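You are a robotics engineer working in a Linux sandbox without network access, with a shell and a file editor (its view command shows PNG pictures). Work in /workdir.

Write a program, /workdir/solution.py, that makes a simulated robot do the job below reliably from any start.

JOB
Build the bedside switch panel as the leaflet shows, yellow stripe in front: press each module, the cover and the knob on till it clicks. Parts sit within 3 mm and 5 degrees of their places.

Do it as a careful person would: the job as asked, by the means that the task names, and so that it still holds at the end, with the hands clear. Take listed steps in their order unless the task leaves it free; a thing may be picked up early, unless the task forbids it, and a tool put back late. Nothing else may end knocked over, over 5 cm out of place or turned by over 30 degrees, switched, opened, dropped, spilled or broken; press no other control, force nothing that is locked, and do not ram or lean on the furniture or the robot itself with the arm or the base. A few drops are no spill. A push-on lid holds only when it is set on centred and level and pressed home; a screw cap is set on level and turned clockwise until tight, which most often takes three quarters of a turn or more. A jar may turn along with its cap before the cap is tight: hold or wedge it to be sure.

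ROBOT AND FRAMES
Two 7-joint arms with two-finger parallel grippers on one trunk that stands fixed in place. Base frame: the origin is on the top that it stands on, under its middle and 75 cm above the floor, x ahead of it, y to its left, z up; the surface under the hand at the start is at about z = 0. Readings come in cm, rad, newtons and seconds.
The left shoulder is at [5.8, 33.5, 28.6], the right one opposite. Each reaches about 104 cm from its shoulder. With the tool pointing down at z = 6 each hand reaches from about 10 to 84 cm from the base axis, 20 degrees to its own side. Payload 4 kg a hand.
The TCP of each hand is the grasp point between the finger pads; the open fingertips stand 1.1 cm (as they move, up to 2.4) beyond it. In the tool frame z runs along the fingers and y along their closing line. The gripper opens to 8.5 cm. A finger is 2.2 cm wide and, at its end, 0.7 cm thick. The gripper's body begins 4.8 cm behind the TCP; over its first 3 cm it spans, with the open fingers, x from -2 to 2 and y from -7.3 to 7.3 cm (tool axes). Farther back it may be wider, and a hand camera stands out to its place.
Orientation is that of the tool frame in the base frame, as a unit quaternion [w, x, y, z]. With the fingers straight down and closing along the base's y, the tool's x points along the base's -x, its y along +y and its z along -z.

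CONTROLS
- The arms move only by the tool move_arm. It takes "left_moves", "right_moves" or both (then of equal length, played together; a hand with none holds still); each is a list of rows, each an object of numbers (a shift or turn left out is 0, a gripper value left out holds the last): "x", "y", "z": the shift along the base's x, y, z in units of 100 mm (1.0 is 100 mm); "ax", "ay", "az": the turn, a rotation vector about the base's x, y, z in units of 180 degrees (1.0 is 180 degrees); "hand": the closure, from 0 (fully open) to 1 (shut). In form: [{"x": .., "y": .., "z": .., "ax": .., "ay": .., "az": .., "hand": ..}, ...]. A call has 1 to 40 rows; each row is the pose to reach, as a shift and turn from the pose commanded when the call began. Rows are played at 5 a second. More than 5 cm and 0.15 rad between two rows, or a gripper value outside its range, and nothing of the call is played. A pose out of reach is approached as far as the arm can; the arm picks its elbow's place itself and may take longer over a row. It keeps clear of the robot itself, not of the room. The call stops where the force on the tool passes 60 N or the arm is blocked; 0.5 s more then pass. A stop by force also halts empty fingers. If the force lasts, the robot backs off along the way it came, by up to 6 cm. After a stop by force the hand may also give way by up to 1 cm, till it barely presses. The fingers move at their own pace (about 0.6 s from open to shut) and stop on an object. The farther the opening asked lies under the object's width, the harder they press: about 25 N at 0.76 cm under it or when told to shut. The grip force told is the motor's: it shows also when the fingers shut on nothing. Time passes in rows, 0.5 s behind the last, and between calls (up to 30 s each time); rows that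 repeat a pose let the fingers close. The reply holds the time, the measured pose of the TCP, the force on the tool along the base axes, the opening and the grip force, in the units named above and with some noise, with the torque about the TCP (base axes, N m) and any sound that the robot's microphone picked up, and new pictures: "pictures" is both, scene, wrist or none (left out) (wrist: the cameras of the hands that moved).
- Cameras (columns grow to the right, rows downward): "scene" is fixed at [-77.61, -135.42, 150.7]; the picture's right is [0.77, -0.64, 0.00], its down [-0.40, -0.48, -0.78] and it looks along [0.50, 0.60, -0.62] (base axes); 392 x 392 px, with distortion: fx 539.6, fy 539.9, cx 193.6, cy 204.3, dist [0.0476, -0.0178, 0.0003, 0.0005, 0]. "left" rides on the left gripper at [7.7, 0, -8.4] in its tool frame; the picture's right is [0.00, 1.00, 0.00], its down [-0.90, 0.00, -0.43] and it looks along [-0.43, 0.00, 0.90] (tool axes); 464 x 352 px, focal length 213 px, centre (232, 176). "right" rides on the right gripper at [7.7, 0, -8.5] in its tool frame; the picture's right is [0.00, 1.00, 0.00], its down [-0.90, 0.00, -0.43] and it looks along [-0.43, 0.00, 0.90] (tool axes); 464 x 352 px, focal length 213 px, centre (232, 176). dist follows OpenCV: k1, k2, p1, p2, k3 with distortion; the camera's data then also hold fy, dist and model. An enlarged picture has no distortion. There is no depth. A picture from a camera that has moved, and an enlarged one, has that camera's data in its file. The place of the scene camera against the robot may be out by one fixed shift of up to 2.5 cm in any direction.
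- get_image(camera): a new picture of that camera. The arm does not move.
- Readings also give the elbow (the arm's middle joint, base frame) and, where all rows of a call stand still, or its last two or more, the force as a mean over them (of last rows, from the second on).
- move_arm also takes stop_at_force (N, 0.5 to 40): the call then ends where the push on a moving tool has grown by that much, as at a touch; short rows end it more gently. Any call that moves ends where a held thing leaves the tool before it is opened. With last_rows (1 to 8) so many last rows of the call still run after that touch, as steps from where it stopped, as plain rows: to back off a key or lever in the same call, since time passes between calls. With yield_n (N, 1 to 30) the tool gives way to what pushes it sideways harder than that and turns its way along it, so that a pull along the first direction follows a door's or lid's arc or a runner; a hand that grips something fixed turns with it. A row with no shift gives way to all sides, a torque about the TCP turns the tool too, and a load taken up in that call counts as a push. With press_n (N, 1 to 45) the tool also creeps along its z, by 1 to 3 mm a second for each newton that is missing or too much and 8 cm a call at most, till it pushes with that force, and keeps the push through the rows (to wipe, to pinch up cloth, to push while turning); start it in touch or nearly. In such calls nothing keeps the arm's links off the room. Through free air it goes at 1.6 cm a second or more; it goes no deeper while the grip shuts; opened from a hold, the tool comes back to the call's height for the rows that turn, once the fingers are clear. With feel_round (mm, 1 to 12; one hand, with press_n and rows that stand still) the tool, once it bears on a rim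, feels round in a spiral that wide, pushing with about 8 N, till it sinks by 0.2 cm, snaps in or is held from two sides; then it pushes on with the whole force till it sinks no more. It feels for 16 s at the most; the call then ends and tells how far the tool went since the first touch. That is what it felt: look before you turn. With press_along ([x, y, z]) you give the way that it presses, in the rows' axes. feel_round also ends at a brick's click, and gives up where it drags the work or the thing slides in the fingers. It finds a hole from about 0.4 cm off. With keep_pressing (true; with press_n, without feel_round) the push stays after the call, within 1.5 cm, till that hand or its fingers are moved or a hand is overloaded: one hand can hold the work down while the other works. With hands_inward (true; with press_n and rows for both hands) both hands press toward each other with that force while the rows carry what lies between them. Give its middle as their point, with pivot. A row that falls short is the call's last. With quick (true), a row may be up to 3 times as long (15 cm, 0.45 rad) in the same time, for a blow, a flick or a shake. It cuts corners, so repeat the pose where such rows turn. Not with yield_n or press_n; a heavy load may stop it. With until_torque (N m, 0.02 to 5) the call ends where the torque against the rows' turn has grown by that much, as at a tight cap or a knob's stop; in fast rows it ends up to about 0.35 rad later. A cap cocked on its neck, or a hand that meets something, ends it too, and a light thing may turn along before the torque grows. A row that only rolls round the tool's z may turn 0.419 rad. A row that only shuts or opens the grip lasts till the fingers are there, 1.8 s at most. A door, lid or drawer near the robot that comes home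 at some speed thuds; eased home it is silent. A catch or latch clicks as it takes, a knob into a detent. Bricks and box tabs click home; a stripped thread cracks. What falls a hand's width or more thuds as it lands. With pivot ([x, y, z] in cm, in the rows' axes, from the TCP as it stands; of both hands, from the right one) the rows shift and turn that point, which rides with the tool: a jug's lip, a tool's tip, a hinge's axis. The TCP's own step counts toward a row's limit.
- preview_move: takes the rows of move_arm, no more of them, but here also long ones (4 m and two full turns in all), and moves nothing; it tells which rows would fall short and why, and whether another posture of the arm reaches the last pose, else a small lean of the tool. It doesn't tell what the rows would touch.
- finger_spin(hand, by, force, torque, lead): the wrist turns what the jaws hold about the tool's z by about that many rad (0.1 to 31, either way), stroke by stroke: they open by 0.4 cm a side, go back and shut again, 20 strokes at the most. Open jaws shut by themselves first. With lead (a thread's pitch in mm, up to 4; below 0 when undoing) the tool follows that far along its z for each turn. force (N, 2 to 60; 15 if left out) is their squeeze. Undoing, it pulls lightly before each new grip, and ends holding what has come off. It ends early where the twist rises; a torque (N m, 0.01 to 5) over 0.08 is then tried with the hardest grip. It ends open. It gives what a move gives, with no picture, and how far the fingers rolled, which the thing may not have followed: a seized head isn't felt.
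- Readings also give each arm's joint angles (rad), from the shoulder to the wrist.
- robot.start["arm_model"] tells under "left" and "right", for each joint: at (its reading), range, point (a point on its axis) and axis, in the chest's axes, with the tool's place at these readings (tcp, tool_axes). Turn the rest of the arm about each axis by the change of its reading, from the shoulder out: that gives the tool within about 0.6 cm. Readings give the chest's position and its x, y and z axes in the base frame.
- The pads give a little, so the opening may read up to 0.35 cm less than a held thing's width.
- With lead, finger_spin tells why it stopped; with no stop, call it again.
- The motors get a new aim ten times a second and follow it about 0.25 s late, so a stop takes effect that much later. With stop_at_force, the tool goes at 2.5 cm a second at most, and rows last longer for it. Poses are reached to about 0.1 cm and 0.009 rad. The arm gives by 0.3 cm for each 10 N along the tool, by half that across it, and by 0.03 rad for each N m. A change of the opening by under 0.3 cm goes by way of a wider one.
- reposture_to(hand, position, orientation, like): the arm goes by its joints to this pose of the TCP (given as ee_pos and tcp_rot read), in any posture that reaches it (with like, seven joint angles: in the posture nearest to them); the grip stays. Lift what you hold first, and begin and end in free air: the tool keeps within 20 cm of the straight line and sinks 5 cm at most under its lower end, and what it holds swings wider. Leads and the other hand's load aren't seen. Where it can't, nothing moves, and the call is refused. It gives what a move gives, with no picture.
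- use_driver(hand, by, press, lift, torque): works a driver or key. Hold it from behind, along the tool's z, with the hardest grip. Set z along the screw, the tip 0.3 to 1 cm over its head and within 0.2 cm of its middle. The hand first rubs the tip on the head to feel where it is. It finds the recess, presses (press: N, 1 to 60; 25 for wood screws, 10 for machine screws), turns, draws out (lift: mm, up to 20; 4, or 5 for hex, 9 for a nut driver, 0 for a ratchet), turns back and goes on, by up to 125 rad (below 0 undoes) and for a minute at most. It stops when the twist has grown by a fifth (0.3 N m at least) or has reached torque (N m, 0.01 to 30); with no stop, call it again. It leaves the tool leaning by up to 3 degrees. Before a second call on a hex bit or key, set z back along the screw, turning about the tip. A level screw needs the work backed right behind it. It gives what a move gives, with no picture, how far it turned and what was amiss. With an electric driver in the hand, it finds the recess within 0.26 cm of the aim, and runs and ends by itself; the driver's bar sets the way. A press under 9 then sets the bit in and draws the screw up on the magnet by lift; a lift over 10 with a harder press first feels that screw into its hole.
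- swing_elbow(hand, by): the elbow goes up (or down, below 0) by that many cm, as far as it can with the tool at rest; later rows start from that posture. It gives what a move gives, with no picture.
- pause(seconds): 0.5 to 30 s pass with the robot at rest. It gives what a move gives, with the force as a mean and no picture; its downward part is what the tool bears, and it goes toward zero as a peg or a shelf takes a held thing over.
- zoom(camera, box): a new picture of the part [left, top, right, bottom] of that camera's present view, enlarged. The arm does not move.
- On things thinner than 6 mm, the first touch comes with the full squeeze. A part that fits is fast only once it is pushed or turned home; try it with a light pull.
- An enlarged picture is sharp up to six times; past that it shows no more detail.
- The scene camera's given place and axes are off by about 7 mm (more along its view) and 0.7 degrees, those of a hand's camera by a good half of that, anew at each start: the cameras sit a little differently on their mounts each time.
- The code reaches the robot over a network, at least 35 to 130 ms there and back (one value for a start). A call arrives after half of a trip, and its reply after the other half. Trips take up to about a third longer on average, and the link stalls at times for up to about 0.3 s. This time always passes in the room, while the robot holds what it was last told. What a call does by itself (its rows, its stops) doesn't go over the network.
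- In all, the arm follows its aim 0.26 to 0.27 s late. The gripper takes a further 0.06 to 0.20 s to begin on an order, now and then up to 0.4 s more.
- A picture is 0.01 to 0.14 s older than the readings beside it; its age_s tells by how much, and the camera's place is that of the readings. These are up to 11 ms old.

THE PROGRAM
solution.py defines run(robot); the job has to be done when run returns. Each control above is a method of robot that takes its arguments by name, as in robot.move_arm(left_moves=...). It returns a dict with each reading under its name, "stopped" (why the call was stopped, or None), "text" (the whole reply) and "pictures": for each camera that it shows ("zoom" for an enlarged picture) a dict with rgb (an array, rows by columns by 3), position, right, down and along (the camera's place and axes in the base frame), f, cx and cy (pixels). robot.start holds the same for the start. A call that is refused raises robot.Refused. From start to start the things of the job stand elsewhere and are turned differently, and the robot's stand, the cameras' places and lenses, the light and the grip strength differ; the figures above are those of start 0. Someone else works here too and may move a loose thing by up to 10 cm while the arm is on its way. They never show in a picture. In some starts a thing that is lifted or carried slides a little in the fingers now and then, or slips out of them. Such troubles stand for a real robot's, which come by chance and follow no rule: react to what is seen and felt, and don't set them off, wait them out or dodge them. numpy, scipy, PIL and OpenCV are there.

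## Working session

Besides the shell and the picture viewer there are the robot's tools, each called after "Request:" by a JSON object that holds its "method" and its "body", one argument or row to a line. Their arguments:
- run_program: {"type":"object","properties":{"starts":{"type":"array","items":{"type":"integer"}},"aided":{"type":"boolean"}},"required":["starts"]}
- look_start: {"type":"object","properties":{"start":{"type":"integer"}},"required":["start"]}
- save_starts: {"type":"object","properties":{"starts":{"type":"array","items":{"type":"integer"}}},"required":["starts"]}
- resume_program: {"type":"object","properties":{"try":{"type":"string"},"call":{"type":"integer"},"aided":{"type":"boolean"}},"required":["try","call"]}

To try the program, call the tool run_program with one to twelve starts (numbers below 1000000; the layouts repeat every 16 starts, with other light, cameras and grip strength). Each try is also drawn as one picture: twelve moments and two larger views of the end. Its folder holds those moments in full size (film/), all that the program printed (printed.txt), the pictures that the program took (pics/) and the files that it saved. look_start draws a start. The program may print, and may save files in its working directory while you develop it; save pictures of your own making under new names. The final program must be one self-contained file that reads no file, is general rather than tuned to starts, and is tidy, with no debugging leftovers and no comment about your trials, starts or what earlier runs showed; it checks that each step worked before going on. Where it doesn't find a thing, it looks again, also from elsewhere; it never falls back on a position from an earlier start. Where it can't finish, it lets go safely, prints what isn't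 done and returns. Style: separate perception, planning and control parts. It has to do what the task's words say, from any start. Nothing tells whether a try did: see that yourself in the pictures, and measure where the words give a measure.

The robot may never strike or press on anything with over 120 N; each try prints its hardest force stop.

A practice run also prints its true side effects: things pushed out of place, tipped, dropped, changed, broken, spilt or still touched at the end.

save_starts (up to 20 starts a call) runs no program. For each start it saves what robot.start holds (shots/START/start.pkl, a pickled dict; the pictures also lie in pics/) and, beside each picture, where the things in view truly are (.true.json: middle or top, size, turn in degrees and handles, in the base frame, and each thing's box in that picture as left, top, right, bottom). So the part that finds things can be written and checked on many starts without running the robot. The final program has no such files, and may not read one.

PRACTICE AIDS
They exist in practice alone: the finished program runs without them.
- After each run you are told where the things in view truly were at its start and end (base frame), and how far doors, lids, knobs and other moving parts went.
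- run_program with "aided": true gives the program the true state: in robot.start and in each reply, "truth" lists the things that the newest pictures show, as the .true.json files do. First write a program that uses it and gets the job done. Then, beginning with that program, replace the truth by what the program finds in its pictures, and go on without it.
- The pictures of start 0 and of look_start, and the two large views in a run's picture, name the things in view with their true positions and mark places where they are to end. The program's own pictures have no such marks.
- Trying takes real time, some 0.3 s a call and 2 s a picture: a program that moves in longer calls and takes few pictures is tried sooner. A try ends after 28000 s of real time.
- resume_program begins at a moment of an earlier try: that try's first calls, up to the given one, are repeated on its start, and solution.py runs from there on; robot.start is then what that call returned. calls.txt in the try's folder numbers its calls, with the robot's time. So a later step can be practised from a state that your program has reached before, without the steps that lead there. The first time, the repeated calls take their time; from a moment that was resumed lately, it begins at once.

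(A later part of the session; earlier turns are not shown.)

```bash
cd /workdir; ls; ls runs | tail -5; ls runs/017*; wc -l src/*.py; cat dev/nt.sh; cat dev/build.py
```

```text
dev
pics
runs
shots
solution.py
src
start0
view
017_start13
017_start14
017_start15
017_start7
017_start8
runs/017_start11:
calls.txt
film
film.png
log.pkl
notes.txt
pics
printed.txt
solution.py

runs/017_start12:
calls.txt
film
film.png
log.pkl
notes.txt
pics
printed.txt
solution.py

runs/017_start13:
calls.txt
film
film.png
log.pkl
notes.txt
pics
printed.txt
solution.py

runs/017_start14:
calls.txt
film
film.png
log.pkl
notes.txt
pics
printed.txt
solution.py

runs/017_start15:
calls.txt
film
film.png
log.pkl
notes.txt
pics
printed.txt
solution.py

runs/017_start7:
calls.txt
film
film.png
log.pkl
notes.txt
pics
printed.txt
solution.py

runs/017_start8:
calls.txt
film
film.png
log.pkl
notes.txt
pics
printed.txt
solution.py
  108 src/10_geometry.py
  289 src/20_kit.py
  422 src/30_perception.py
  331 src/40_planning.py
   93 src/50_control.py
  445 src/60_job.py
 1688 total
#!/bin/bash
# nt.sh RUN START from to
awk -v a=$3 -v b=$4 '{n=substr($1,2)+0} n>=a && n<=b' /workdir/runs/$(printf %03d $1)_start$2/notes.txt | cut -c1-${5:-150} | sed 's/  */ /g'
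import glob, sys
src = ''.join(open(f).read() for f in sorted(glob.glob('/workdir/src/*.py')))
src = src.rstrip('\n') + '\n'
open('/workdir/dev/sol.py', 'w').write(src)
for tail in sys.argv[1:]:
    if tail != 'clean': src += '\n\n' + open(tail).read()
if len(sys.argv) > 1: open('/workdir/solution.py', 'w').write(src)
```

```bash
cd /workdir; cat src/10_geometry.py src/20_kit.py
```

```text
"""Builds the bedside switch panel as its leaflet shows, with the yellow stripe in front.

Lengths are in cm, forces in N, and poses are 4 x 4 matrices in the robot's base frame.
The parts of this file: geometry, the kit, perception, planning, control, the job.
"""
import contextlib
import functools
import itertools
import math
from dataclasses import dataclass, replace

import cv2
import numpy as np
from numpy.linalg import inv, norm
from scipy.spatial.transform import Rotation

# ======================================================================================
# Geometry
# ======================================================================================

X, Y, Z = np.eye(3)


def pose(position=(0, 0, 0), axes=np.eye(3)):
    T = np.eye(4)
    T[:3, :3], T[:3, 3] = axes, position
    return T


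def shift(x=0.0, y=0.0, z=0.0):
    return pose((x, y, z))


def twist(motion):
    """The pose of a shift (first three numbers) and a rotation vector (last three)."""
    return pose(motion[:3], cv2.Rodrigues(np.array(motion[3:], float))[0])


def turn(axis, degrees):
    return twist(np.r_[0, 0, 0, axis * math.radians(degrees)])


def apply(T, points):
    return np.asarray(points, float) @ T[:3, :3].T + T[:3, 3]


def rotation_between(A, B):
    return Rotation.from_matrix(B[:3, :3] @ A[:3, :3].T).as_rotvec()


def distance(A, B):
    return norm(A[:3, 3] - B[:3, 3])


def angle(A, B):
    return math.degrees(math.acos(np.clip(((A[:3, :3] * B[:3, :3]).sum() - 1) / 2, -1, 1)))


def heading(T):
    return math.degrees(math.atan2(T[1, 0], T[0, 0]))


def tilt(T):
    return math.degrees(math.acos(max(-1.0, min(T[2, 2], 1.0))))


def wrap(degrees):
    return (degrees + 180) % 360 - 180


def line(A, B, step=3.0):
    """Poses from A (left out) straight to B, in steps that the arm can follow."""
    spin, way = rotation_between(A, B), B[:3, 3] - A[:3, 3]
    count = max(1, math.ceil(max(norm(way) / step, norm(spin) / 0.12)))
    return [pose(A[:3, 3] + s * way, Rotation.from_rotvec(s * spin).as_matrix() @ A[:3, :3])
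            for s in np.arange(1, count + 1) / count]


def box(centre, size, rounding=0.0):
    """A solid: its centre, its half sizes and a skin of that radius round it."""
    return np.r_[centre, np.array(size) / 2, rounding]


def box_corners(solids):
    signs = np.array(list(itertools.product((-1, 1), repeat=3)))
    return (solids[:, None, :3] + signs * solids[:, None, 3:6]).reshape(-1, 3)


def box_distance(points, solids):
    """Distance of each point from the nearest solid, below zero inside it."""
    x, y, z = abs(points.T[:, :, None] - solids.T[:3, None]) - solids.T[3:6, None]
    outside = np.sqrt(np.maximum(x, 0) ** 2 + np.maximum(y, 0) ** 2 + np.maximum(z, 0) ** 2)
    return (outside + np.minimum(np.maximum(np.maximum(x, y), z), 0) - solids[:, 6]).min(1)


def behind(eye, points, solids):
    """Tells for each point whether a solid hides it from the eye."""
    ray = (points - eye)[:, None]
    ray = np.where(abs(ray) < 1e-9, 1e-9, ray)
    half = solids[:, 3:6] - 0.02
    low, high = (solids[:, :3] - half - eye) / ray, (solids[:, :3] + half - eye) / ray
    enter, leave = np.minimum(low, high).max(2), np.maximum(low, high).min(2)
    return ((enter < leave) & (enter < 1) & (leave > 0)).any(1)


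DOWN = turn(Y, 180)


# ======================================================================================
# The kit, the leaflet's steps and the gripper
# ======================================================================================
# A part's own axes start under its middle: x runs along the row of modules from left to
# right, y away from the yellow stripe, z up.

GRID_TOP, BOX_TOP, BOARD_TOP, RAIL_TOP = 3.5, 3.05, 0.8, 1.6
PLATE_BOTTOM, PLATE_TOP, SHAFT_TOP = 2.2, 3.3, 4.3
SLOTS = (-6.75, -3.375, -1.125, 1.125, 3.375, 6.75)
RIB_SPAN = 4.77         # over the outer faces of the two ribs next to the middle one

# The step in log(red, green, blue) from the surroundings into a marking.
PLAIN = (0.0, 0.0, 0.0)
DARK = (-1.0, -1.0, -1.0)
BRIGHT = (0.7, 0.7, 0.7)
AMBER = (-0.08, -0.38, -1.2)
WHITE_ON_RED = (0.15, 1.3, 1.4)


class Shape:
    """The edges that a camera sees of a part, and the solids that the part fills.

    Each edge point has a direction, the normals of the two faces that meet there, the way out of
    the part or marking, the colour step expected there, the marking's depth and the edge's radius.
    """

    def __init__(self, spacing):
        self.spacing = spacing
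        self.edges = np.zeros((0, 20))
        self.solids = np.zeros((0, 7))

    points = property(lambda self: self.edges[:, 0:3])
    along = property(lambda self: self.edges[:, 3:6])
    faces = property(lambda self: (self.edges[:, 6:9], self.edges[:, 9:12]))
    out = property(lambda self: self.edges[:, 12:15])
    ink = property(lambda self: self.edges[:, 15:18])
    depth = property(lambda self: self.edges[:, 18:19])
    radius = property(lambda self: self.edges[:, 19:20])
    marked = property(lambda self: self.depth[:, 0] > 0)
    corners = property(lambda self: box_corners(self.solids))

    def solid(self, centre, size):
        self.solids = np.vstack([self.solids, box(centre, size)])

    def edge(self, points, along, face_a, face_b, out, ink, depth=0.0, radius=0.0):
        rows = [np.r_[point, along, face_a, face_b, out, ink, depth, radius] for point in points]
        self.edges = np.vstack([self.edges] + rows)

    def straight(self, middle, along, length, *sides):
        spots = np.linspace(-length / 2, length / 2, max(2, round(length / self.spacing) + 1))
        self.edge(middle + spots[:, None] * along, along, *sides)

    def block(self, centre, size, ink=PLAIN, corner=0.25, radius=0.0, hole=False, levels=(-1, 1), posts=False):
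        """The level edges of a block or of a hole through one, and its upright ones."""
        centre, half = np.array(centre, float), np.array(size) / 2
        for (along, across), side, level in itertools.product(((X, Y), (Y, X)), (-1, 1), levels):
            wall = (-side if hole else side) * across
            self.straight(centre + half * (side * across + level * Z), along,
                          2 * (half @ along - corner), wall, level * Z, wall + level * Z, ink, 0.0, radius)
        for a, b in itertools.product((-X, X), (-Y, Y)) if posts else ():
            self.straight(centre + half * (a + b), Z, 2 * (half[2] - corner), a, b, a + b, ink, 0.0, radius)

    def patch(self, centre, size, ink):
        half = np.r_[size, 0] / 2
        for (along, across), side in itertools.product(((X, Y), (Y, X)), (-1, 1)):
            self.straight(centre + half * side * across, along, 2 * (half @ along - 0.12),
                          Z, -Z, side * across, ink, 0.22)

    def dot(self, centre, radius, ink):
        for out in ring(8):
            self.edge([centre + radius * out], np.cross(Z, out), Z, -Z, out, ink, min(radius, 0.22))

    def rim(self, height, radius, level):
        for out in ring(36):
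            self.edge([height * Z + radius * out], np.cross(Z, out), out, level * Z, out + level * Z, PLAIN)

    def showing(self, T, eye):
        """Indices of the edge points that the eye sees of the shape at T, and how clear each should be.

        The light comes from above. So the outline of a face that looks upward is clear, and so is
        its crease with a side, unless both are dark; any other outline is often lost in shadow.
        """
        eye = apply(inv(T), eye)
        first, second = (((eye - self.points) * normal).sum(1) > 0 for normal in self.faces)
        first_lit, second_lit = (np.maximum(normal @ T[2, :3], 0) for normal in self.faces)
        crease = first & second & (abs(first_lit - second_lit) > 0.5) & (self.ink[:, 0] >= 0)
        chosen = np.flatnonzero((first != second) | crease)
        chosen = chosen[~behind(eye, self.points[chosen], self.solids)]
        lit = np.maximum(first * first_lit, second * second_lit) > 0.5
        return chosen, np.select([crease, lit], [0.6, 1.0], 0.3)[chosen]

    def contour(self, chosen, eye):
        """The chosen edge points where the eye sees them: on a rounded edge that is further in."""
        points, (first, second) = self.points[chosen], (normal[chosen] for normal in self.faces)
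        sight = eye - points
        shares = [abs((sight * normal).sum(1, keepdims=True)) for normal in (second, first)]
        crease = (sight * first).sum(1, keepdims=True) * (sight * second).sum(1, keepdims=True) > 0
        outward = np.where(crease, first + second, shares[0] * first + shares[1] * second)
        return points + self.radius[chosen] * (outward / (norm(outward, axis=1, keepdims=True) + 1e-9) - first - second)

    def add(self, other, T, above=0.0):
        """Takes in another shape that stands at T, square to this one, and its edges above that height."""
        edges, solids = other.edges.copy(), other.solids
        edges[:, :15] = (edges[:, :15].reshape(-1, 3) @ T[:3, :3].T).reshape(-1, 15)
        edges[:, :3] += T[:3, 3]
        solids = np.c_[apply(T, solids[:, :3]), solids[:, 3:6] @ abs(T[:3, :3]).T, solids[:, 6]]
        self.edges, self.solids = np.vstack([self.edges, edges[edges[:, 2] > above]]), np.vstack([self.solids, solids])
        return self


def ring(count):
    angles = np.arange(count) * 2 * math.pi / count
    return np.c_[np.cos(angles), np.sin(angles), np.zeros(count)]


@dataclass(eq=False)
class Kind:
    name: str
    shape: Shape
    size: tuple             # of the piece that is seen from above and gripped; its top's height
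    thickness: float = 0.0  # of that piece
    twins: tuple = (0,)     # the turns that leave the part as it is
    redness: tuple = (-0.4, 0.5)    # the range of log(red / blue) on its top
    level: float = BOARD_TOP        # the height at which it lies ready


@dataclass(eq=False)
class Thing:
    kind: Kind
    pose: np.ndarray
    score: float = 1.0      # how clearly it was seen

    @property
    def corners(self):
        return apply(self.pose, self.kind.shape.corners)

    @property
    def centre(self):
        return apply(self.pose, self.kind.size[2] / 2 * Z)

    def distance(self, points):
        return box_distance(apply(inv(self.pose), points), self.kind.shape.solids)

    def overlaps(self, other):
        """Tells whether the two cover each other, seen from above."""
        outlines = [cv2.convexHull(thing.corners[:, :2].astype(np.float32)) for thing in (self, other)]
        return cv2.intersectConvexConvex(*outlines)[0] > 0.3 * min(cv2.contourArea(outline) for outline in outlines)


def make_frame():
    shape = Shape(0.45)
    grid_middle, grid_height = (GRID_TOP + BOX_TOP) / 2, GRID_TOP - BOX_TOP
    shape.block((0, 0, BOX_TOP / 2), (24.35, 9.35, BOX_TOP), BRIGHT, 0.9, levels=(1,))
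    shape.block((0, 0, grid_middle), (21.2, 5.8, grid_height), DARK, 0.45)
    for slot in SLOTS:
        width = 4.22 if abs(slot) > 5 else 1.98
        shape.block((slot, 0, grid_middle), (width, 3.9, grid_height), DARK, 0.35, hole=True)
    shape.patch((0, -4.05, BOX_TOP), (12.0, 0.8), AMBER)
    for side in (-1, 1):
        shape.solid((0, side * 2.425, grid_middle), (21.2, 0.95, grid_height))
        shape.solid((side * 9.73, 0, grid_middle), (1.74, 5.8, grid_height))
        shape.solid((0, side * 3.55, 1.5), (24.35, 2.25, 3.0))
        shape.solid((side * 10.9, 0, 1.5), (2.55, 9.35, 3.0))
    return Kind("frame", shape, (21.2, 5.8, GRID_TOP), grid_height, level=0.0)


def make_module(name, width, **traits):
    shape = Shape(0.25)
    plate = (0, 0, (PLATE_BOTTOM + PLATE_TOP) / 2), (width, 4.48, PLATE_TOP - PLATE_BOTTOM)
    body = (0, 0, PLATE_BOTTOM / 2), (width - 0.3, 3.81, PLATE_BOTTOM)
    shape.block(*plate, radius=0.11, posts=True)
    shape.block(*body, corner=0.4, radius=0.25, levels=(-1,), posts=True)
    shape.solid(*plate)
    shape.solid(*body)
    return Kind(name, shape, (width, 4.48, PLATE_TOP), PLATE_TOP - PLATE_BOTTOM, **traits)


def make_fan():
    kind = make_module("fan module", 4.44)
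    for k in range(5):
        spot = apply(turn(Z, 190 - 50 * k), (1.8, 0, PLATE_TOP))
        kind.shape.dot(spot, 0.072 + 0.03 * k, DARK)
    kind.shape.solid((0, 0, (PLATE_TOP + SHAFT_TOP) / 2), (0.66, 0.66, SHAFT_TOP - PLATE_TOP))
    return kind


def make_switch(name, window, **colour):
    kind = make_module(name, 2.19, **colour)
    kind.shape.patch((0, -1.35, 3.39), (1.0, 0.5), window)
    kind.shape.solid((0, 0.95, 3.4), (1.8, 1.9, 0.4))
    return kind


def make_charger():
    kind = make_module("charger module", 2.19, twins=(0, 180))
    for side in (-1, 1):
        kind.shape.patch((0, side * 0.9, PLATE_TOP), (1.3, 0.6), DARK)
    return kind


def make_socket():
    kind = make_module("three pin module", 4.44)
    for x, y, radius in ((0, 1.22, 0.39), (-0.95, -0.98, 0.29), (0.95, -0.98, 0.29)):
        kind.shape.dot(np.array([x, y, PLATE_TOP]), radius, DARK)
    return kind


def make_cover():
    shape = Shape(0.45)
    (length, width, height), (inner_length, inner_width) = (21.6, 5.9, 1.0), (18.2, 4.55)
    shape.block((0, 0, height / 2), (length, width, height), corner=0.5)
    shape.block((0, 0, height / 2), (inner_length, inner_width, height), corner=0.4, hole=True)
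    for side in (-1, 1):
        shape.solid((0, side * (width + inner_width) / 4, height / 2), (length, (width - inner_width) / 2, height))
        shape.solid((side * (length + inner_length) / 4, 0, height / 2), ((length - inner_length) / 2, width, height))
    return Kind("cover", shape, (length, width, height), height, (0, 180), (0.05, 1.2), RAIL_TOP)


def make_knob():
    shape = Shape(0.25)
    shape.rim(1.6, 1.22, 1)
    shape.rim(0.0, 1.28, -1)
    for out in ring(24):
        shape.straight(1.28 * out + 0.8 * Z, Z, 1.1, apply(turn(Z, -7.5), out), apply(turn(Z, 7.5), out), out, PLAIN)
    shape.solid((0, 0, 0.8), (1.7, 1.7, 1.6))
    shape.solid((0, 0, 0.8), (2.35, 0.6, 1.6))
    shape.solid((0, 0, 0.8), (0.6, 2.35, 1.6))
    return Kind("knob", shape, (2.6, 2.6, 1.6), 1.6, tuple(range(0, 360, 30)))


FRAME, COVER, KNOB = make_frame(), make_cover(), make_knob()
FAN, CHARGER, SOCKET = make_fan(), make_charger(), make_socket()
LIGHT = make_switch("light module", AMBER)
PRIVACY = make_switch("privacy module", WHITE_ON_RED, redness=(0.6, 4.0))


@dataclass(eq=False)
class Step:
    kind: Kind
    home: np.ndarray        # the part's pose in the frame's axes
    entry: float            # how far above its home it meets what guides it
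    gap: float = 0.0        # the opening with which the fingertips press it


MODULE_HOME = GRID_TOP - PLATE_BOTTOM
LEAFLET = [Step(kind, shift(slot, 0, MODULE_HOME), PLATE_BOTTOM, 2.0 if kind is FAN else 0.0)
           for kind, slot in zip((FAN, LIGHT, LIGHT, PRIVACY, CHARGER, SOCKET), SLOTS)]
LEAFLET += [Step(COVER, shift(0, 0, GRID_TOP), PLATE_TOP - PLATE_BOTTOM, 5.0),
            Step(KNOB, shift(SLOTS[0], 0, MODULE_HOME + PLATE_TOP), SHAFT_TOP - PLATE_TOP)]
FRONT = -90.0       # the heading of the frame's axes when its stripe faces the robot


def panel(steps):
    """The frame with the parts of these steps on it."""
    shape = Shape(FRAME.shape.spacing).add(FRAME.shape, np.eye(4))
    for step in steps:
        shape.add(step.kind.shape, step.home, GRID_TOP + 0.1)
    return replace(FRAME, shape=shape)


FULL_GAP, FINGER_WIDTH, FINGER_END = 8.5, 2.2, 0.75


def fingertip(gap):
    """How far the fingertips stand beyond the TCP; they swing on links of 5.7 cm."""
    return math.sqrt(5.7 ** 2 - (gap / 2 - 0.6) ** 2) - 3.28


def hand_solids(gap):
    """What of the fingers and the palm may hide things from the hand's camera, in the tool's axes."""
    tip = fingertip(gap)
    fingers = [box((0, side * (gap / 2 + out), tip - back), size) for side in (-1, 1)
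               for out, back, size in ((0.7, 2.0, (2.6, 1.7, 4.3)), (1.2, 6.0, (4.0, 4.4, 4.4)))]
    return np.array(fingers + [box((0, 0, -6.2), (4.2, 8.0, 3.0))])


@functools.lru_cache
def hand_balls(gap):
    """The hand, its camera and the wrist as balls (x, y, z, radius) in the tool's axes."""
    tip, half = fingertip(gap), FINGER_WIDTH / 2
    balls = [(0, 0, -8.5, 4.0)] + [(0, 0, z, 4.7) for z in (-14, -20, -26, -31)]
    for side in (-1, 1):
        balls += [(x, side * (gap / 2 + y), tip - z, 0.0) for x in np.linspace(-half, half, 5)
                  for y in (0, FINGER_END) for z in (0, 0.9, 1.8, 3.0)]
        balls += [(0, side * (gap / 2 + 1.2), tip - 5.0, 1.6), (0, side * max(4.35, 0.2 * gap + 3.3), -6.3, 2.1),
                  (7.7, side * 2.1, -9.7, 2.5)]
    return np.array(balls)
```

```bash
cd /workdir; cat src/30_perception.py
```

```text
# ======================================================================================
# Perception
# ======================================================================================

SEARCH_AREA = np.array([(4.0, -62.0), (48.0, 62.0)])
LIKELY, SURE = 0.5, 0.62    # the likeness that is worth a closer look, and the one that settles it
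# How far (cm, rad) a fit may move a part along and about its axes.
ON_A_LEVEL = (2, 2, 0, 0, 0, 0.5)
ANY_HEIGHT = (2, 2, 1, 0.01, 0.01, 0.5)
ANY_WAY = (1, 1, 1, 0.3, 0.3, 0.3)
IN_THE_PANEL = (0.05, 0.05, 0.5, 0.01, 0.01, 0.02)
FAST_IN_THE_HAND = (1, 0.1, 0, 0, 0, 0.02)
LOOSE_IN_THE_HAND = (1, 0.1, 0.5, 0.005, 0.2, 0.02)


def camera_pose(picture):
    axes = np.array([picture["right"], picture["down"], picture["along"]]).T
    return pose(picture["position"], Rotation.from_matrix(axes).as_matrix())


class View:
    """A picture from a hand's camera, with the pose and the opening of that hand."""

    def __init__(self, picture, tool, gap, correction):
        self.given, self.correction = camera_pose(picture), correction
        self.focal, self.centre = picture["f"], np.array([picture["cx"], picture["cy"]])
        self.image = cv2.GaussianBlur(picture["rgb"].astype(np.float32), (0, 0), 0.7)
        self.tool, self.gap = tool, gap

    @property
    def camera(self):
        return self.given @ self.correction

    @property
    def eye(self):
        return self.camera[:3, 3]

    def project(self, points):
        seen = apply(inv(self.camera), points)
        return self.centre + self.focal * seen[..., :2] / np.maximum(seen[..., 2:], 0.1)

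    def scale(self, point):
        """Pixels to the centimetre at the point."""
        return self.focal / max(apply(inv(self.camera), point)[2], 1.0)

    def contains(self, pixels):
        return ((pixels > 3) & (pixels < np.array(self.image.shape[1::-1]) - 3)).all(-1)

    def shows(self, thing):
        return self.contains(self.project(thing.corners)).all()

    def sample(self, pixels):
        where = (pixels - 0.5).astype(np.float32).reshape(len(pixels), -1, 2)
        colours = cv2.remap(self.image, where, None, cv2.INTER_LINEAR, borderMode=cv2.BORDER_REPLICATE)
        return colours.reshape(pixels.shape[:-1] + (3,))

    def from_above(self, height, density, area=SEARCH_AREA):
        """An area at that height redrawn as a plan: its places, their log colours and which are in good view."""
        xs, ys = (np.arange(low, high, 1 / density) for low, high in area.T)
        places = np.dstack(np.broadcast_arrays(xs[None, :], ys[:, None], height))
        pixels = self.project(places)
        steep = self.eye[2] - height > 0.42 * norm(places - self.eye, axis=2)
        return places, np.log(self.sample(pixels) + 10), self.contains(pixels) & steep

    def unhidden(self, points, things):
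        """Tells for each point whether it is in the picture, and not behind a finger or one of the things."""
        clear = self.contains(self.project(points))
        for solids, T in [(hand_solids(self.gap), self.tool)] + [(t.kind.shape.solids, t.pose) for t in things]:
            clear &= ~behind(apply(inv(T), self.eye), apply(inv(T), points), solids)
        return clear


# ---- fitting a shape to the edges in pictures ----------------------------------------

@dataclass(eq=False)
class Match:
    """Where a view shows the chosen edge points of a shape."""
    view: View
    chosen: np.ndarray
    points: np.ndarray
    worth: np.ndarray
    pixels: np.ndarray
    normal: np.ndarray
    strength: np.ndarray

    def misses(self, T):
        return ((self.view.project(apply(T, self.points)) - self.pixels) * self.normal).sum(1)


def visible_edges(view, shape, T, others):
    chosen, worth = shape.showing(T, view.eye)
    clear = view.unhidden(apply(T, shape.points[chosen]), others)
    return chosen[clear], worth[clear]


def match_edges(view, shape, T, reach, others):
    """Looks across each visible edge, within reach (cm), for the step in colour."""
    chosen, worth = visible_edges(view, shape, T, others)
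    points = shape.contour(chosen, apply(inv(T), view.eye))
    if not len(chosen):
        return Match(view, chosen, points, worth, np.zeros((0, 2)), np.zeros((0, 2)), worth)
    pixels = view.project(apply(T, points))
    along = view.project(apply(T, points + 0.01 * shape.along[chosen])) - pixels
    along /= norm(along, axis=1, keepdims=True) + 1e-12
    outward = view.project(apply(T, points + 0.01 * shape.out[chosen])) - pixels
    normal = along[:, ::-1] * (-1, 1)
    normal *= np.where((outward * normal).sum(1, keepdims=True) < 0, -1, 1)

    span = max(2, round(reach * view.scale(T[:3, 3])))
    offsets = np.arange(-span - 2, span + 3.0)
    profile = view.sample(pixels[:, None, None] + offsets[:, None, None] * normal[:, None, None]
                          + np.array([[-1.0], [0.0], [1.0]]) * along[:, None, None]).mean(2)
    steps = profile[:, :-2] - profile[:, 2:]
    size = norm(steps, axis=2)
    ink = shape.ink[chosen]
    right_way = (steps * ink[:, None]).sum(2) >= 0.4 * size * norm(ink, axis=1, keepdims=True)
    peaks = (size[:, 1:-1] >= size[:, :-2]) & (size[:, 1:-1] > size[:, 2:]) & right_way[:, 1:-1]
    score = peaks * np.sqrt(size[:, 1:-1]) * np.exp(-0.7 * (offsets[2:-2] / span) ** 2)
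    rows, best = np.arange(len(chosen)), score.argmax(1)
    before, top, after = (size[rows, best + k] for k in range(3))
    offset = offsets[2 + best] + np.clip(0.5 * (before - after) / np.minimum(before - 2 * top + after, -1e-6), -0.5, 0.5)
    strength = np.clip((top - 4) / 14, 0, 1) * (score[rows, best] > 0)
    return Match(view, chosen, points, worth, pixels + offset[:, None] * normal, normal, strength)


def align_edges(views, shape, place, slack, reach, others=()):
    """Finds the numbers, each near zero by its slack, for which place(numbers) puts the shape on its edges."""
    slack = np.array(slack, float)
    numbers, free = np.zeros(len(slack)), np.eye(len(slack))[slack > 0]
    prior = 1 / slack[slack > 0] ** 2

    def misses(trial):
        T = place(trial)
        return np.concatenate([match.misses(T) for match in matches])

    for share in (1, 0.6, 0.3, 0.15, 0.1):
        T = place(numbers)
        matches = [match_edges(view, shape, T, share * reach, others) for view in views]
        weight = np.concatenate([match.worth * match.strength for match in matches])
        tolerance = np.concatenate([np.full(len(match.chosen), max(0.7, 0.4 * share * reach * match.view.scale(T[:3, 3])))
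                                    for match in matches])
        miss = misses(numbers)
        slope = np.stack([(misses(numbers + 1e-4 * unit) - miss) / 1e-4 for unit in free], 1)
        change = np.zeros(len(free))
        for _ in range(4):
            trust = weight / (1 + ((miss + slope @ change) / tolerance) ** 2) ** 2 / tolerance ** 2
            change = -np.linalg.solve(slope.T @ (trust[:, None] * slope) + np.diag(prior),
                                      slope.T @ (trust * miss) + prior * (free @ numbers))
        numbers = numbers + change @ free
    return place(numbers)


def fit(views, shape, T, slack, reach=0.4, others=(), pivot=None):
    """The pose near T at which the shape fits the views; slack counts along the pivot's axes."""
    pivot = T if pivot is None else pivot
    rest = inv(pivot) @ T
    return align_edges(views, shape, lambda motion: pivot @ twist(motion) @ rest, slack, reach, others)


def markings_seen(view, shape, T, chosen):
    """Tells for each of the chosen points of markings whether the view shows its step in colour."""
    points, margin = shape.points[chosen], max(0.18, 1.5 / view.scale(T[:3, 3]))
    inside, outside = (view.sample(view.project(apply(T, points + by * shape.out[chosen])))
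                       for by in (-shape.depth[chosen], margin))
    step, ink = np.log((inside + 10) / (outside + 10)), shape.ink[chosen]
    agreement = (step * ink).sum(1) / norm(ink, axis=1)
    return (agreement > 0.84 * norm(step, axis=1)) & (agreement > 0.12 * norm(ink, axis=1))


def likeness(views, shape, T, others=()):
    """From 0 to 1: the share of the edges that is there; less if one direction or the markings lack."""
    edges, marks = [], []
    for view in views:
        match, scale = match_edges(view, shape, T, 0.08, others), view.scale(T[:3, 3])
        hit = (abs(match.misses(T)) < max(1.0, 0.05 * scale)) & (match.strength > 0.1)
        marked, sight = shape.marked[match.chosen], apply(inv(T), view.eye) - shape.points[match.chosen]
        plain = marked & (sight[:, 2] > 0.4 * norm(sight, axis=1))
        worth = np.where(marked, 1.5 * (plain & (shape.depth[match.chosen, 0] * scale > 2.5)), match.worth)
        edges.append(np.c_[hit, worth, abs(shape.along[match.chosen, :2]) > 0.7])
        marks += list(markings_seen(view, shape, T, match.chosen[plain])) if plain.any() else []
    hit, worth, *directions = np.vstack(edges).T
    if worth.sum() < 12:
        return 0.0
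    shares = [np.average(hit, weights=worth * group) + 0.2 for group in directions if worth @ group > 6]
    shares += [np.mean(marks) + 0.2] if len(marks) > 5 else []
    return min([np.average(hit, weights=worth)] + shares)


def right_colour(views, kind, T, others=()):
    """Tells whether the faces of the part's main piece have its colour, just inside their edges."""
    shape, colours = kind.shape, []
    main = (shape.points[:, 2] > kind.size[2] - kind.thickness - 0.01) & ~shape.marked
    for view in views:
        eye = apply(inv(T), view.eye)
        for face, other_face in (shape.faces, shape.faces[::-1]):
            probes, sight = shape.points - 0.25 * other_face, eye - shape.points
            probes = probes[main & ((sight * face).sum(1) > 0.4 * norm(sight, axis=1))]
            probes = apply(T, probes[~behind(eye, probes, shape.solids)])
            probes = probes[view.unhidden(probes, others)]
            colours += list(view.sample(view.project(probes)) + 10) if len(probes) else []
    redness = [math.log(red / blue) for red, _, blue in colours]
    return not redness or kind.redness[0] < np.median(redness) < kind.redness[1]


# ---- finding parts -------------------------------------------------------------------

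class EdgeMap:
    """How strongly edges of each direction show in a view, redrawn as a plan at some height."""

    BINS = 12

    def __init__(self, view, height, density, known=()):
        self.eye, self.height, self.density = view.eye, height, density
        places, _, valid = view.from_above(height, 1)
        seen = places[valid][:, :2] if valid.any() else SEARCH_AREA
        self.origin = seen.min(0) - 1
        _, colours, valid = view.from_above(height, 3 * density, np.array([self.origin, seen.max(0) + 1]))
        colours = cv2.GaussianBlur(colours, (0, 0), 1.2)
        gx, gy = (cv2.Sobel(colours, cv2.CV_32F, *order, scale=3 / 8) for order in ((1, 0), (0, 1)))
        even, odd, power = (field.sum(2) for field in (gx * gx - gy * gy, 2 * gx * gy, gx * gx + gy * gy))
        gain = cv2.erode(valid.astype(np.uint8), np.ones((7, 7))) / (power + 0.16 ** 2)
        doubled = 2 * math.pi * np.arange(self.BINS) / self.BINS
        maps = [np.maximum(-even * math.cos(a) - odd * math.sin(a), 0) * gain for a in doubled]
        self.maps = np.array([cv2.dilate(m * m, np.ones((3, 3)))[::3, ::3] for m in maps], np.float32)
        for thing in known:
            shape = thing.kind.shape
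            self.erase(*self.trace(shape, thing.pose, visible_edges(view, shape, thing.pose, known)[0]))
        self.maps = np.array([np.maximum(m, 0.7 * cv2.dilate(m, np.ones((3, 3)))) for m in self.maps])

    def cells(self, points):
        rays = points - self.eye
        return (self.eye[:2] + rays[..., :2] * (self.height - self.eye[2]) / rays[..., 2:] - self.origin) * self.density

    def bins(self, directions):
        return np.rint(np.arctan2(directions[:, 1], directions[:, 0]) / math.pi * self.BINS).astype(int) % self.BINS

    def trace(self, shape, T, chosen):
        cells = self.cells(apply(T, shape.points[chosen]))
        return cells, self.bins(self.cells(apply(T, shape.points[chosen] + 0.01 * shape.along[chosen])) - cells)

    def index(self, cells, bins):
        columns, rows = np.moveaxis(np.clip(np.rint(cells).astype(int), 0, np.array(self.maps.shape[:0:-1]) - 1), -1, 0)
        return bins % self.BINS, rows, columns

    def erase(self, cells, bins):
        for dx, dy, dbin in itertools.product((-1, 0, 1), (-1, 0, 1), range(-2, 3)):
            self.maps[self.index(cells + (dx, dy), bins + dbin)] *= 0.5

    def support(self, shape, T, offsets):
        """How well the shape's edges are borne out at T, shifted by each of the offsets."""
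        chosen, _ = shape.showing(T, self.eye)
        cells = self.cells(apply(T, shape.points[chosen]) + offsets[:, None])
        return self.maps[self.index(cells, self.trace(shape, T, chosen)[1])].mean(1)

    def peaks(self, points, along, yaws, count):
        """The best places and yaws for a flat figure of edge points: score, place, yaw."""
        pad = math.ceil(norm(points[:, :2], axis=1).max() * self.density) + 1
        maps, (_, rows, columns) = np.pad(self.maps, ((0, 0), (pad, pad), (pad, pad))), self.maps.shape
        scores = np.zeros((len(yaws), rows, columns), np.float32)
        for score, yaw in zip(scores, yaws):
            cells = np.rint(apply(turn(Z, yaw), points)[:, :2] * self.density).astype(int) + pad
            for (column, row), k in zip(cells, self.bins(apply(turn(Z, yaw), along))):
                score += maps[k, row:row + rows, column:column + columns]
        best = scores.max(0) / len(points)
        tops = np.argwhere((best >= cv2.dilate(best, np.ones((5, 5)))) & (best > 0.15))
        tops = sorted(tops, key=lambda top: -best[tuple(top)])[:count]
        return [(best[row, column], np.r_[self.origin + np.array([column, row]) / self.density, self.height],
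                 yaws[scores[:, row, column].argmax()]) for row, column in tops]


def search_steps(kind):
    """Cells to the centimetre and the step in yaw that suit a part's size."""
    return (3, 3.0) if kind.size[0] > 10 else (6, 10.0)


def look_alikes(kind):
    """The turns that leave the part's outline as it is, but not its markings."""
    return [yaw for yaw in ((0, 90, 180, 270) if abs(kind.size[0] - kind.size[1]) < 0.2 else (0, 180))
            if yaw == 0 or kind.shape.marked.any() and yaw not in kind.twins]


def clearest(things):
    """The things that overlap no clearer one, the clearest first."""
    kept = []
    for thing in sorted(things, key=lambda thing: -thing.score):
        if not any(thing.overlaps(other) for other in kept):
            kept.append(thing)
    return kept


def find_upright(view, kind, boards=(), others=()):
    """The parts of a kind that stand upright on a board or on the table, the clearest first."""
    def refit(T, reach):
        poses = [fit([view], shape, T @ turn(Z, extra), ANY_HEIGHT if kind is COVER else ON_A_LEVEL, reach, others)
                 for extra in look_alikes(kind)]
        return [Thing(kind, T, likeness([view], shape, T, others)) for T in poses
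                if view.contains(view.project(T[:3, 3])) and right_colour([view], kind, T, others)]

    shape, top, (density, yaw_step) = kind.shape, kind.size[2], search_steps(kind)
    chosen, _ = shape.showing(np.eye(4), 1e3 * Z)
    chosen = chosen[abs(shape.points[chosen, 2] - top) < 0.5]
    edges, found = EdgeMap(view, kind.level + top, density), []
    yaws = FRONT + np.arange(-180 / len(kind.twins), 180 / len(kind.twins), yaw_step)
    for _, place, yaw in edges.peaks(shape.points[chosen], shape.along[chosen], yaws, 8):
        if all(board.distance([np.r_[place[:2], BOARD_TOP / 2]])[0] > 0 for board in boards):
            ray = view.eye - place
            place = place - kind.level * ray / ray[2]
        for reach in (0.45, 0.25):
            found += refit(pose(place - top * Z) @ turn(Z, yaw), reach)
    # An unclear fit may have taken a neighbouring edge for the right one.
    for thing, offset in itertools.product(clearest(found), 0.4 * ring(4)):
        if 0.45 < thing.score < 0.85:
            found += refit(thing.pose @ pose(offset), 0.25)
    return clearest([thing for thing in found if thing.score > LIKELY])


def track_frame(views, frame, others=()):
    """The frame where it fits the views best: at its old pose, a slot or so along, or as far as it may have been moved."""
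    def refit(T):
        T = fit(views, frame.kind.shape, T, ON_A_LEVEL, others=others)
        return Thing(frame.kind, T, likeness(views, frame.kind.shape, T, others))

    options = [refit(frame.pose @ shift(x)) for x in (0, -2.25, 2.25)]
    if max(option.score for option in options) < 0.75:
        options += [refit(thing.pose) for thing in find_upright(views[0], frame.kind, others=others)
                    if distance(thing.pose, frame.pose) < 14]
    return max(options, key=lambda option: option.score + 0.03 * (option is options[0]))


def tumbles(kind):
    """Tilts of a part about 20 degrees apart; with yaws they cover the ways it can lie."""
    for degrees in range(0, 61 if kind is COVER else 181, 20):
        count = 1 if kind is KNOB else max(1, round(9 * math.sin(math.radians(degrees)) / 2) * 2)
        for way in np.arange(count) * 180 / count:
            yield turn(X, degrees) @ turn(Z, way) @ shift(z=-kind.size[2] / 2)


def find_fallen(views, kind, known):
    """Parts of a kind that lie in any way among the known things, from views from several places."""
    shape, (density, yaw_step) = kind.shape, search_steps(kind)
    maps, guesses = [EdgeMap(view, 2.5, density, known) for view in views], []
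    for lie in tumbles(kind):
        chosen, _ = shape.showing(lie, 1e3 * Z)
        chosen = chosen[~shape.marked[chosen] & (abs(shape.along[chosen] @ lie[2, :3]) < 0.9)]
        figure = apply(lie, shape.points[chosen]), shape.along[chosen] @ lie[:3, :3].T
        for _, place, yaw in maps[0].peaks(*figure, np.arange(0, 360, yaw_step), 4):
            ray = maps[0].eye - place
            T = pose(place) @ twist(np.r_[0, 0, 0, np.cross(Z, ray / norm(ray))]) @ turn(Z, yaw) @ lie
            lifts = np.arange(-0.3, 6.5, 0.2) - Thing(kind, T).corners[:, 2].min()
            offsets = lifts[:, None] * ray / ray[2]
            support = np.mean([edges.support(shape, T, offsets) for edges in maps], 0)
            guesses.append((support.max(), pose(offsets[support.argmax()]) @ T))

    def free(T):
        return all(other.distance(apply(T, shape.points)).min() > -0.6 for other in known)

    found, middle = [], shift(z=kind.size[2] / 2)
    guesses = [T for _, T in sorted(guesses, key=lambda guess: -guess[0]) if free(T) and right_colour(views, kind, T, known)]
    for T in guesses[:24]:
        for reach in (0.5, 0.3):
            T = fit(views, shape, T, ANY_WAY, reach, known, T @ middle)
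        for T in [T @ turn(Z, extra) for extra in look_alikes(kind) if free(T)]:
            found.append(Thing(kind, T, likeness(views, shape, T, known)))
    return clearest([thing for thing in found if thing.score > LIKELY])


def find_boards(views):
    """The blue boards on which the parts lie ready."""
    density, mask = 3, 0
    for view in views:
        places, colours, valid = view.from_above(BOARD_TOP, density)
        blueness = colours[..., 2] - colours[..., 0]
        mask = mask | (valid & (blueness > np.percentile(blueness[valid], 97) - 0.25)).astype(np.uint8)
    mask = cv2.morphologyEx(mask, cv2.MORPH_OPEN, np.ones((2, 2)))
    count, labels = cv2.connectedComponents(cv2.dilate(mask, np.ones((3 * density, 3 * density))))
    boards = []
    for label in range(1, count):
        points = places[(labels == label) & (mask > 0)][:, :2].astype(np.float32)
        if len(points) > 90 * density ** 2:
            (x, y), size, yaw = cv2.minAreaRect(points)
            shape = Shape(1)
            shape.solid((0, 0, BOARD_TOP / 2), (*size, BOARD_TOP))
            boards.append(Thing(Kind("board", shape, (*size, BOARD_TOP)), shift(x, y) @ turn(Z, yaw)))
    return boards


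def calibrate(views, frame_pose):
    """The error of a camera's mount and the frame's pose, from views of the frame from several sides."""
    def place(numbers):
        for view in views:
            view.correction = known @ twist(numbers[:6])
        return frame_pose @ twist(numbers[6:])

    for reach in (1.2, 0.4):
        known = views[0].correction
        frame_pose = align_edges(views, FRAME.shape, place, (0.3,) * 3 + (0.006,) * 3 + ON_A_LEVEL, reach)
    return views[0].correction, frame_pose


def measure_held(views, held):
    """The part in the fingers as it is seen: as it was held, unless it has clearly slid or tipped."""
    shape, pivot = held.kind.shape, views[0].tool @ shift(z=fingertip(views[0].gap) - 0.4)
    slides = itertools.product((0, -0.6, 0.6), (0, 0.5), (0, -14, 14, -28, 28), [LOOSE_IN_THE_HAND])
    best, best_merit = None, -math.inf
    for x, z, degrees, slack in [(0, 0, 0, FAST_IN_THE_HAND), *slides]:
        T = fit(views, shape, pivot @ shift(x, 0, z) @ turn(Y, degrees) @ inv(pivot) @ held.pose, slack, 0.3, pivot=pivot)
        seen = Thing(held.kind, T, likeness(views, shape, T))
        merit = seen.score - 0.1 * norm(seen.corners - held.corners, axis=1).max() + 0.06 * (slack is FAST_IN_THE_HAND)
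        if merit > best_merit:
            best, best_merit = seen, merit
        if best_merit > 0.85:
            break
    return best


def measure_placed(views, step, frame):
    """The part of a step as it is seen in its place on the frame, at home or standing higher."""
    poses = [fit(views, step.kind.shape, frame.pose @ shift(z=lift) @ step.home, IN_THE_PANEL, 0.25, [frame])
             for lift in np.arange(0, step.entry + 0.1, 0.45)]
    return clearest([Thing(step.kind, T, likeness(views, step.kind.shape, T, [frame])) for T in poses])[0]
```

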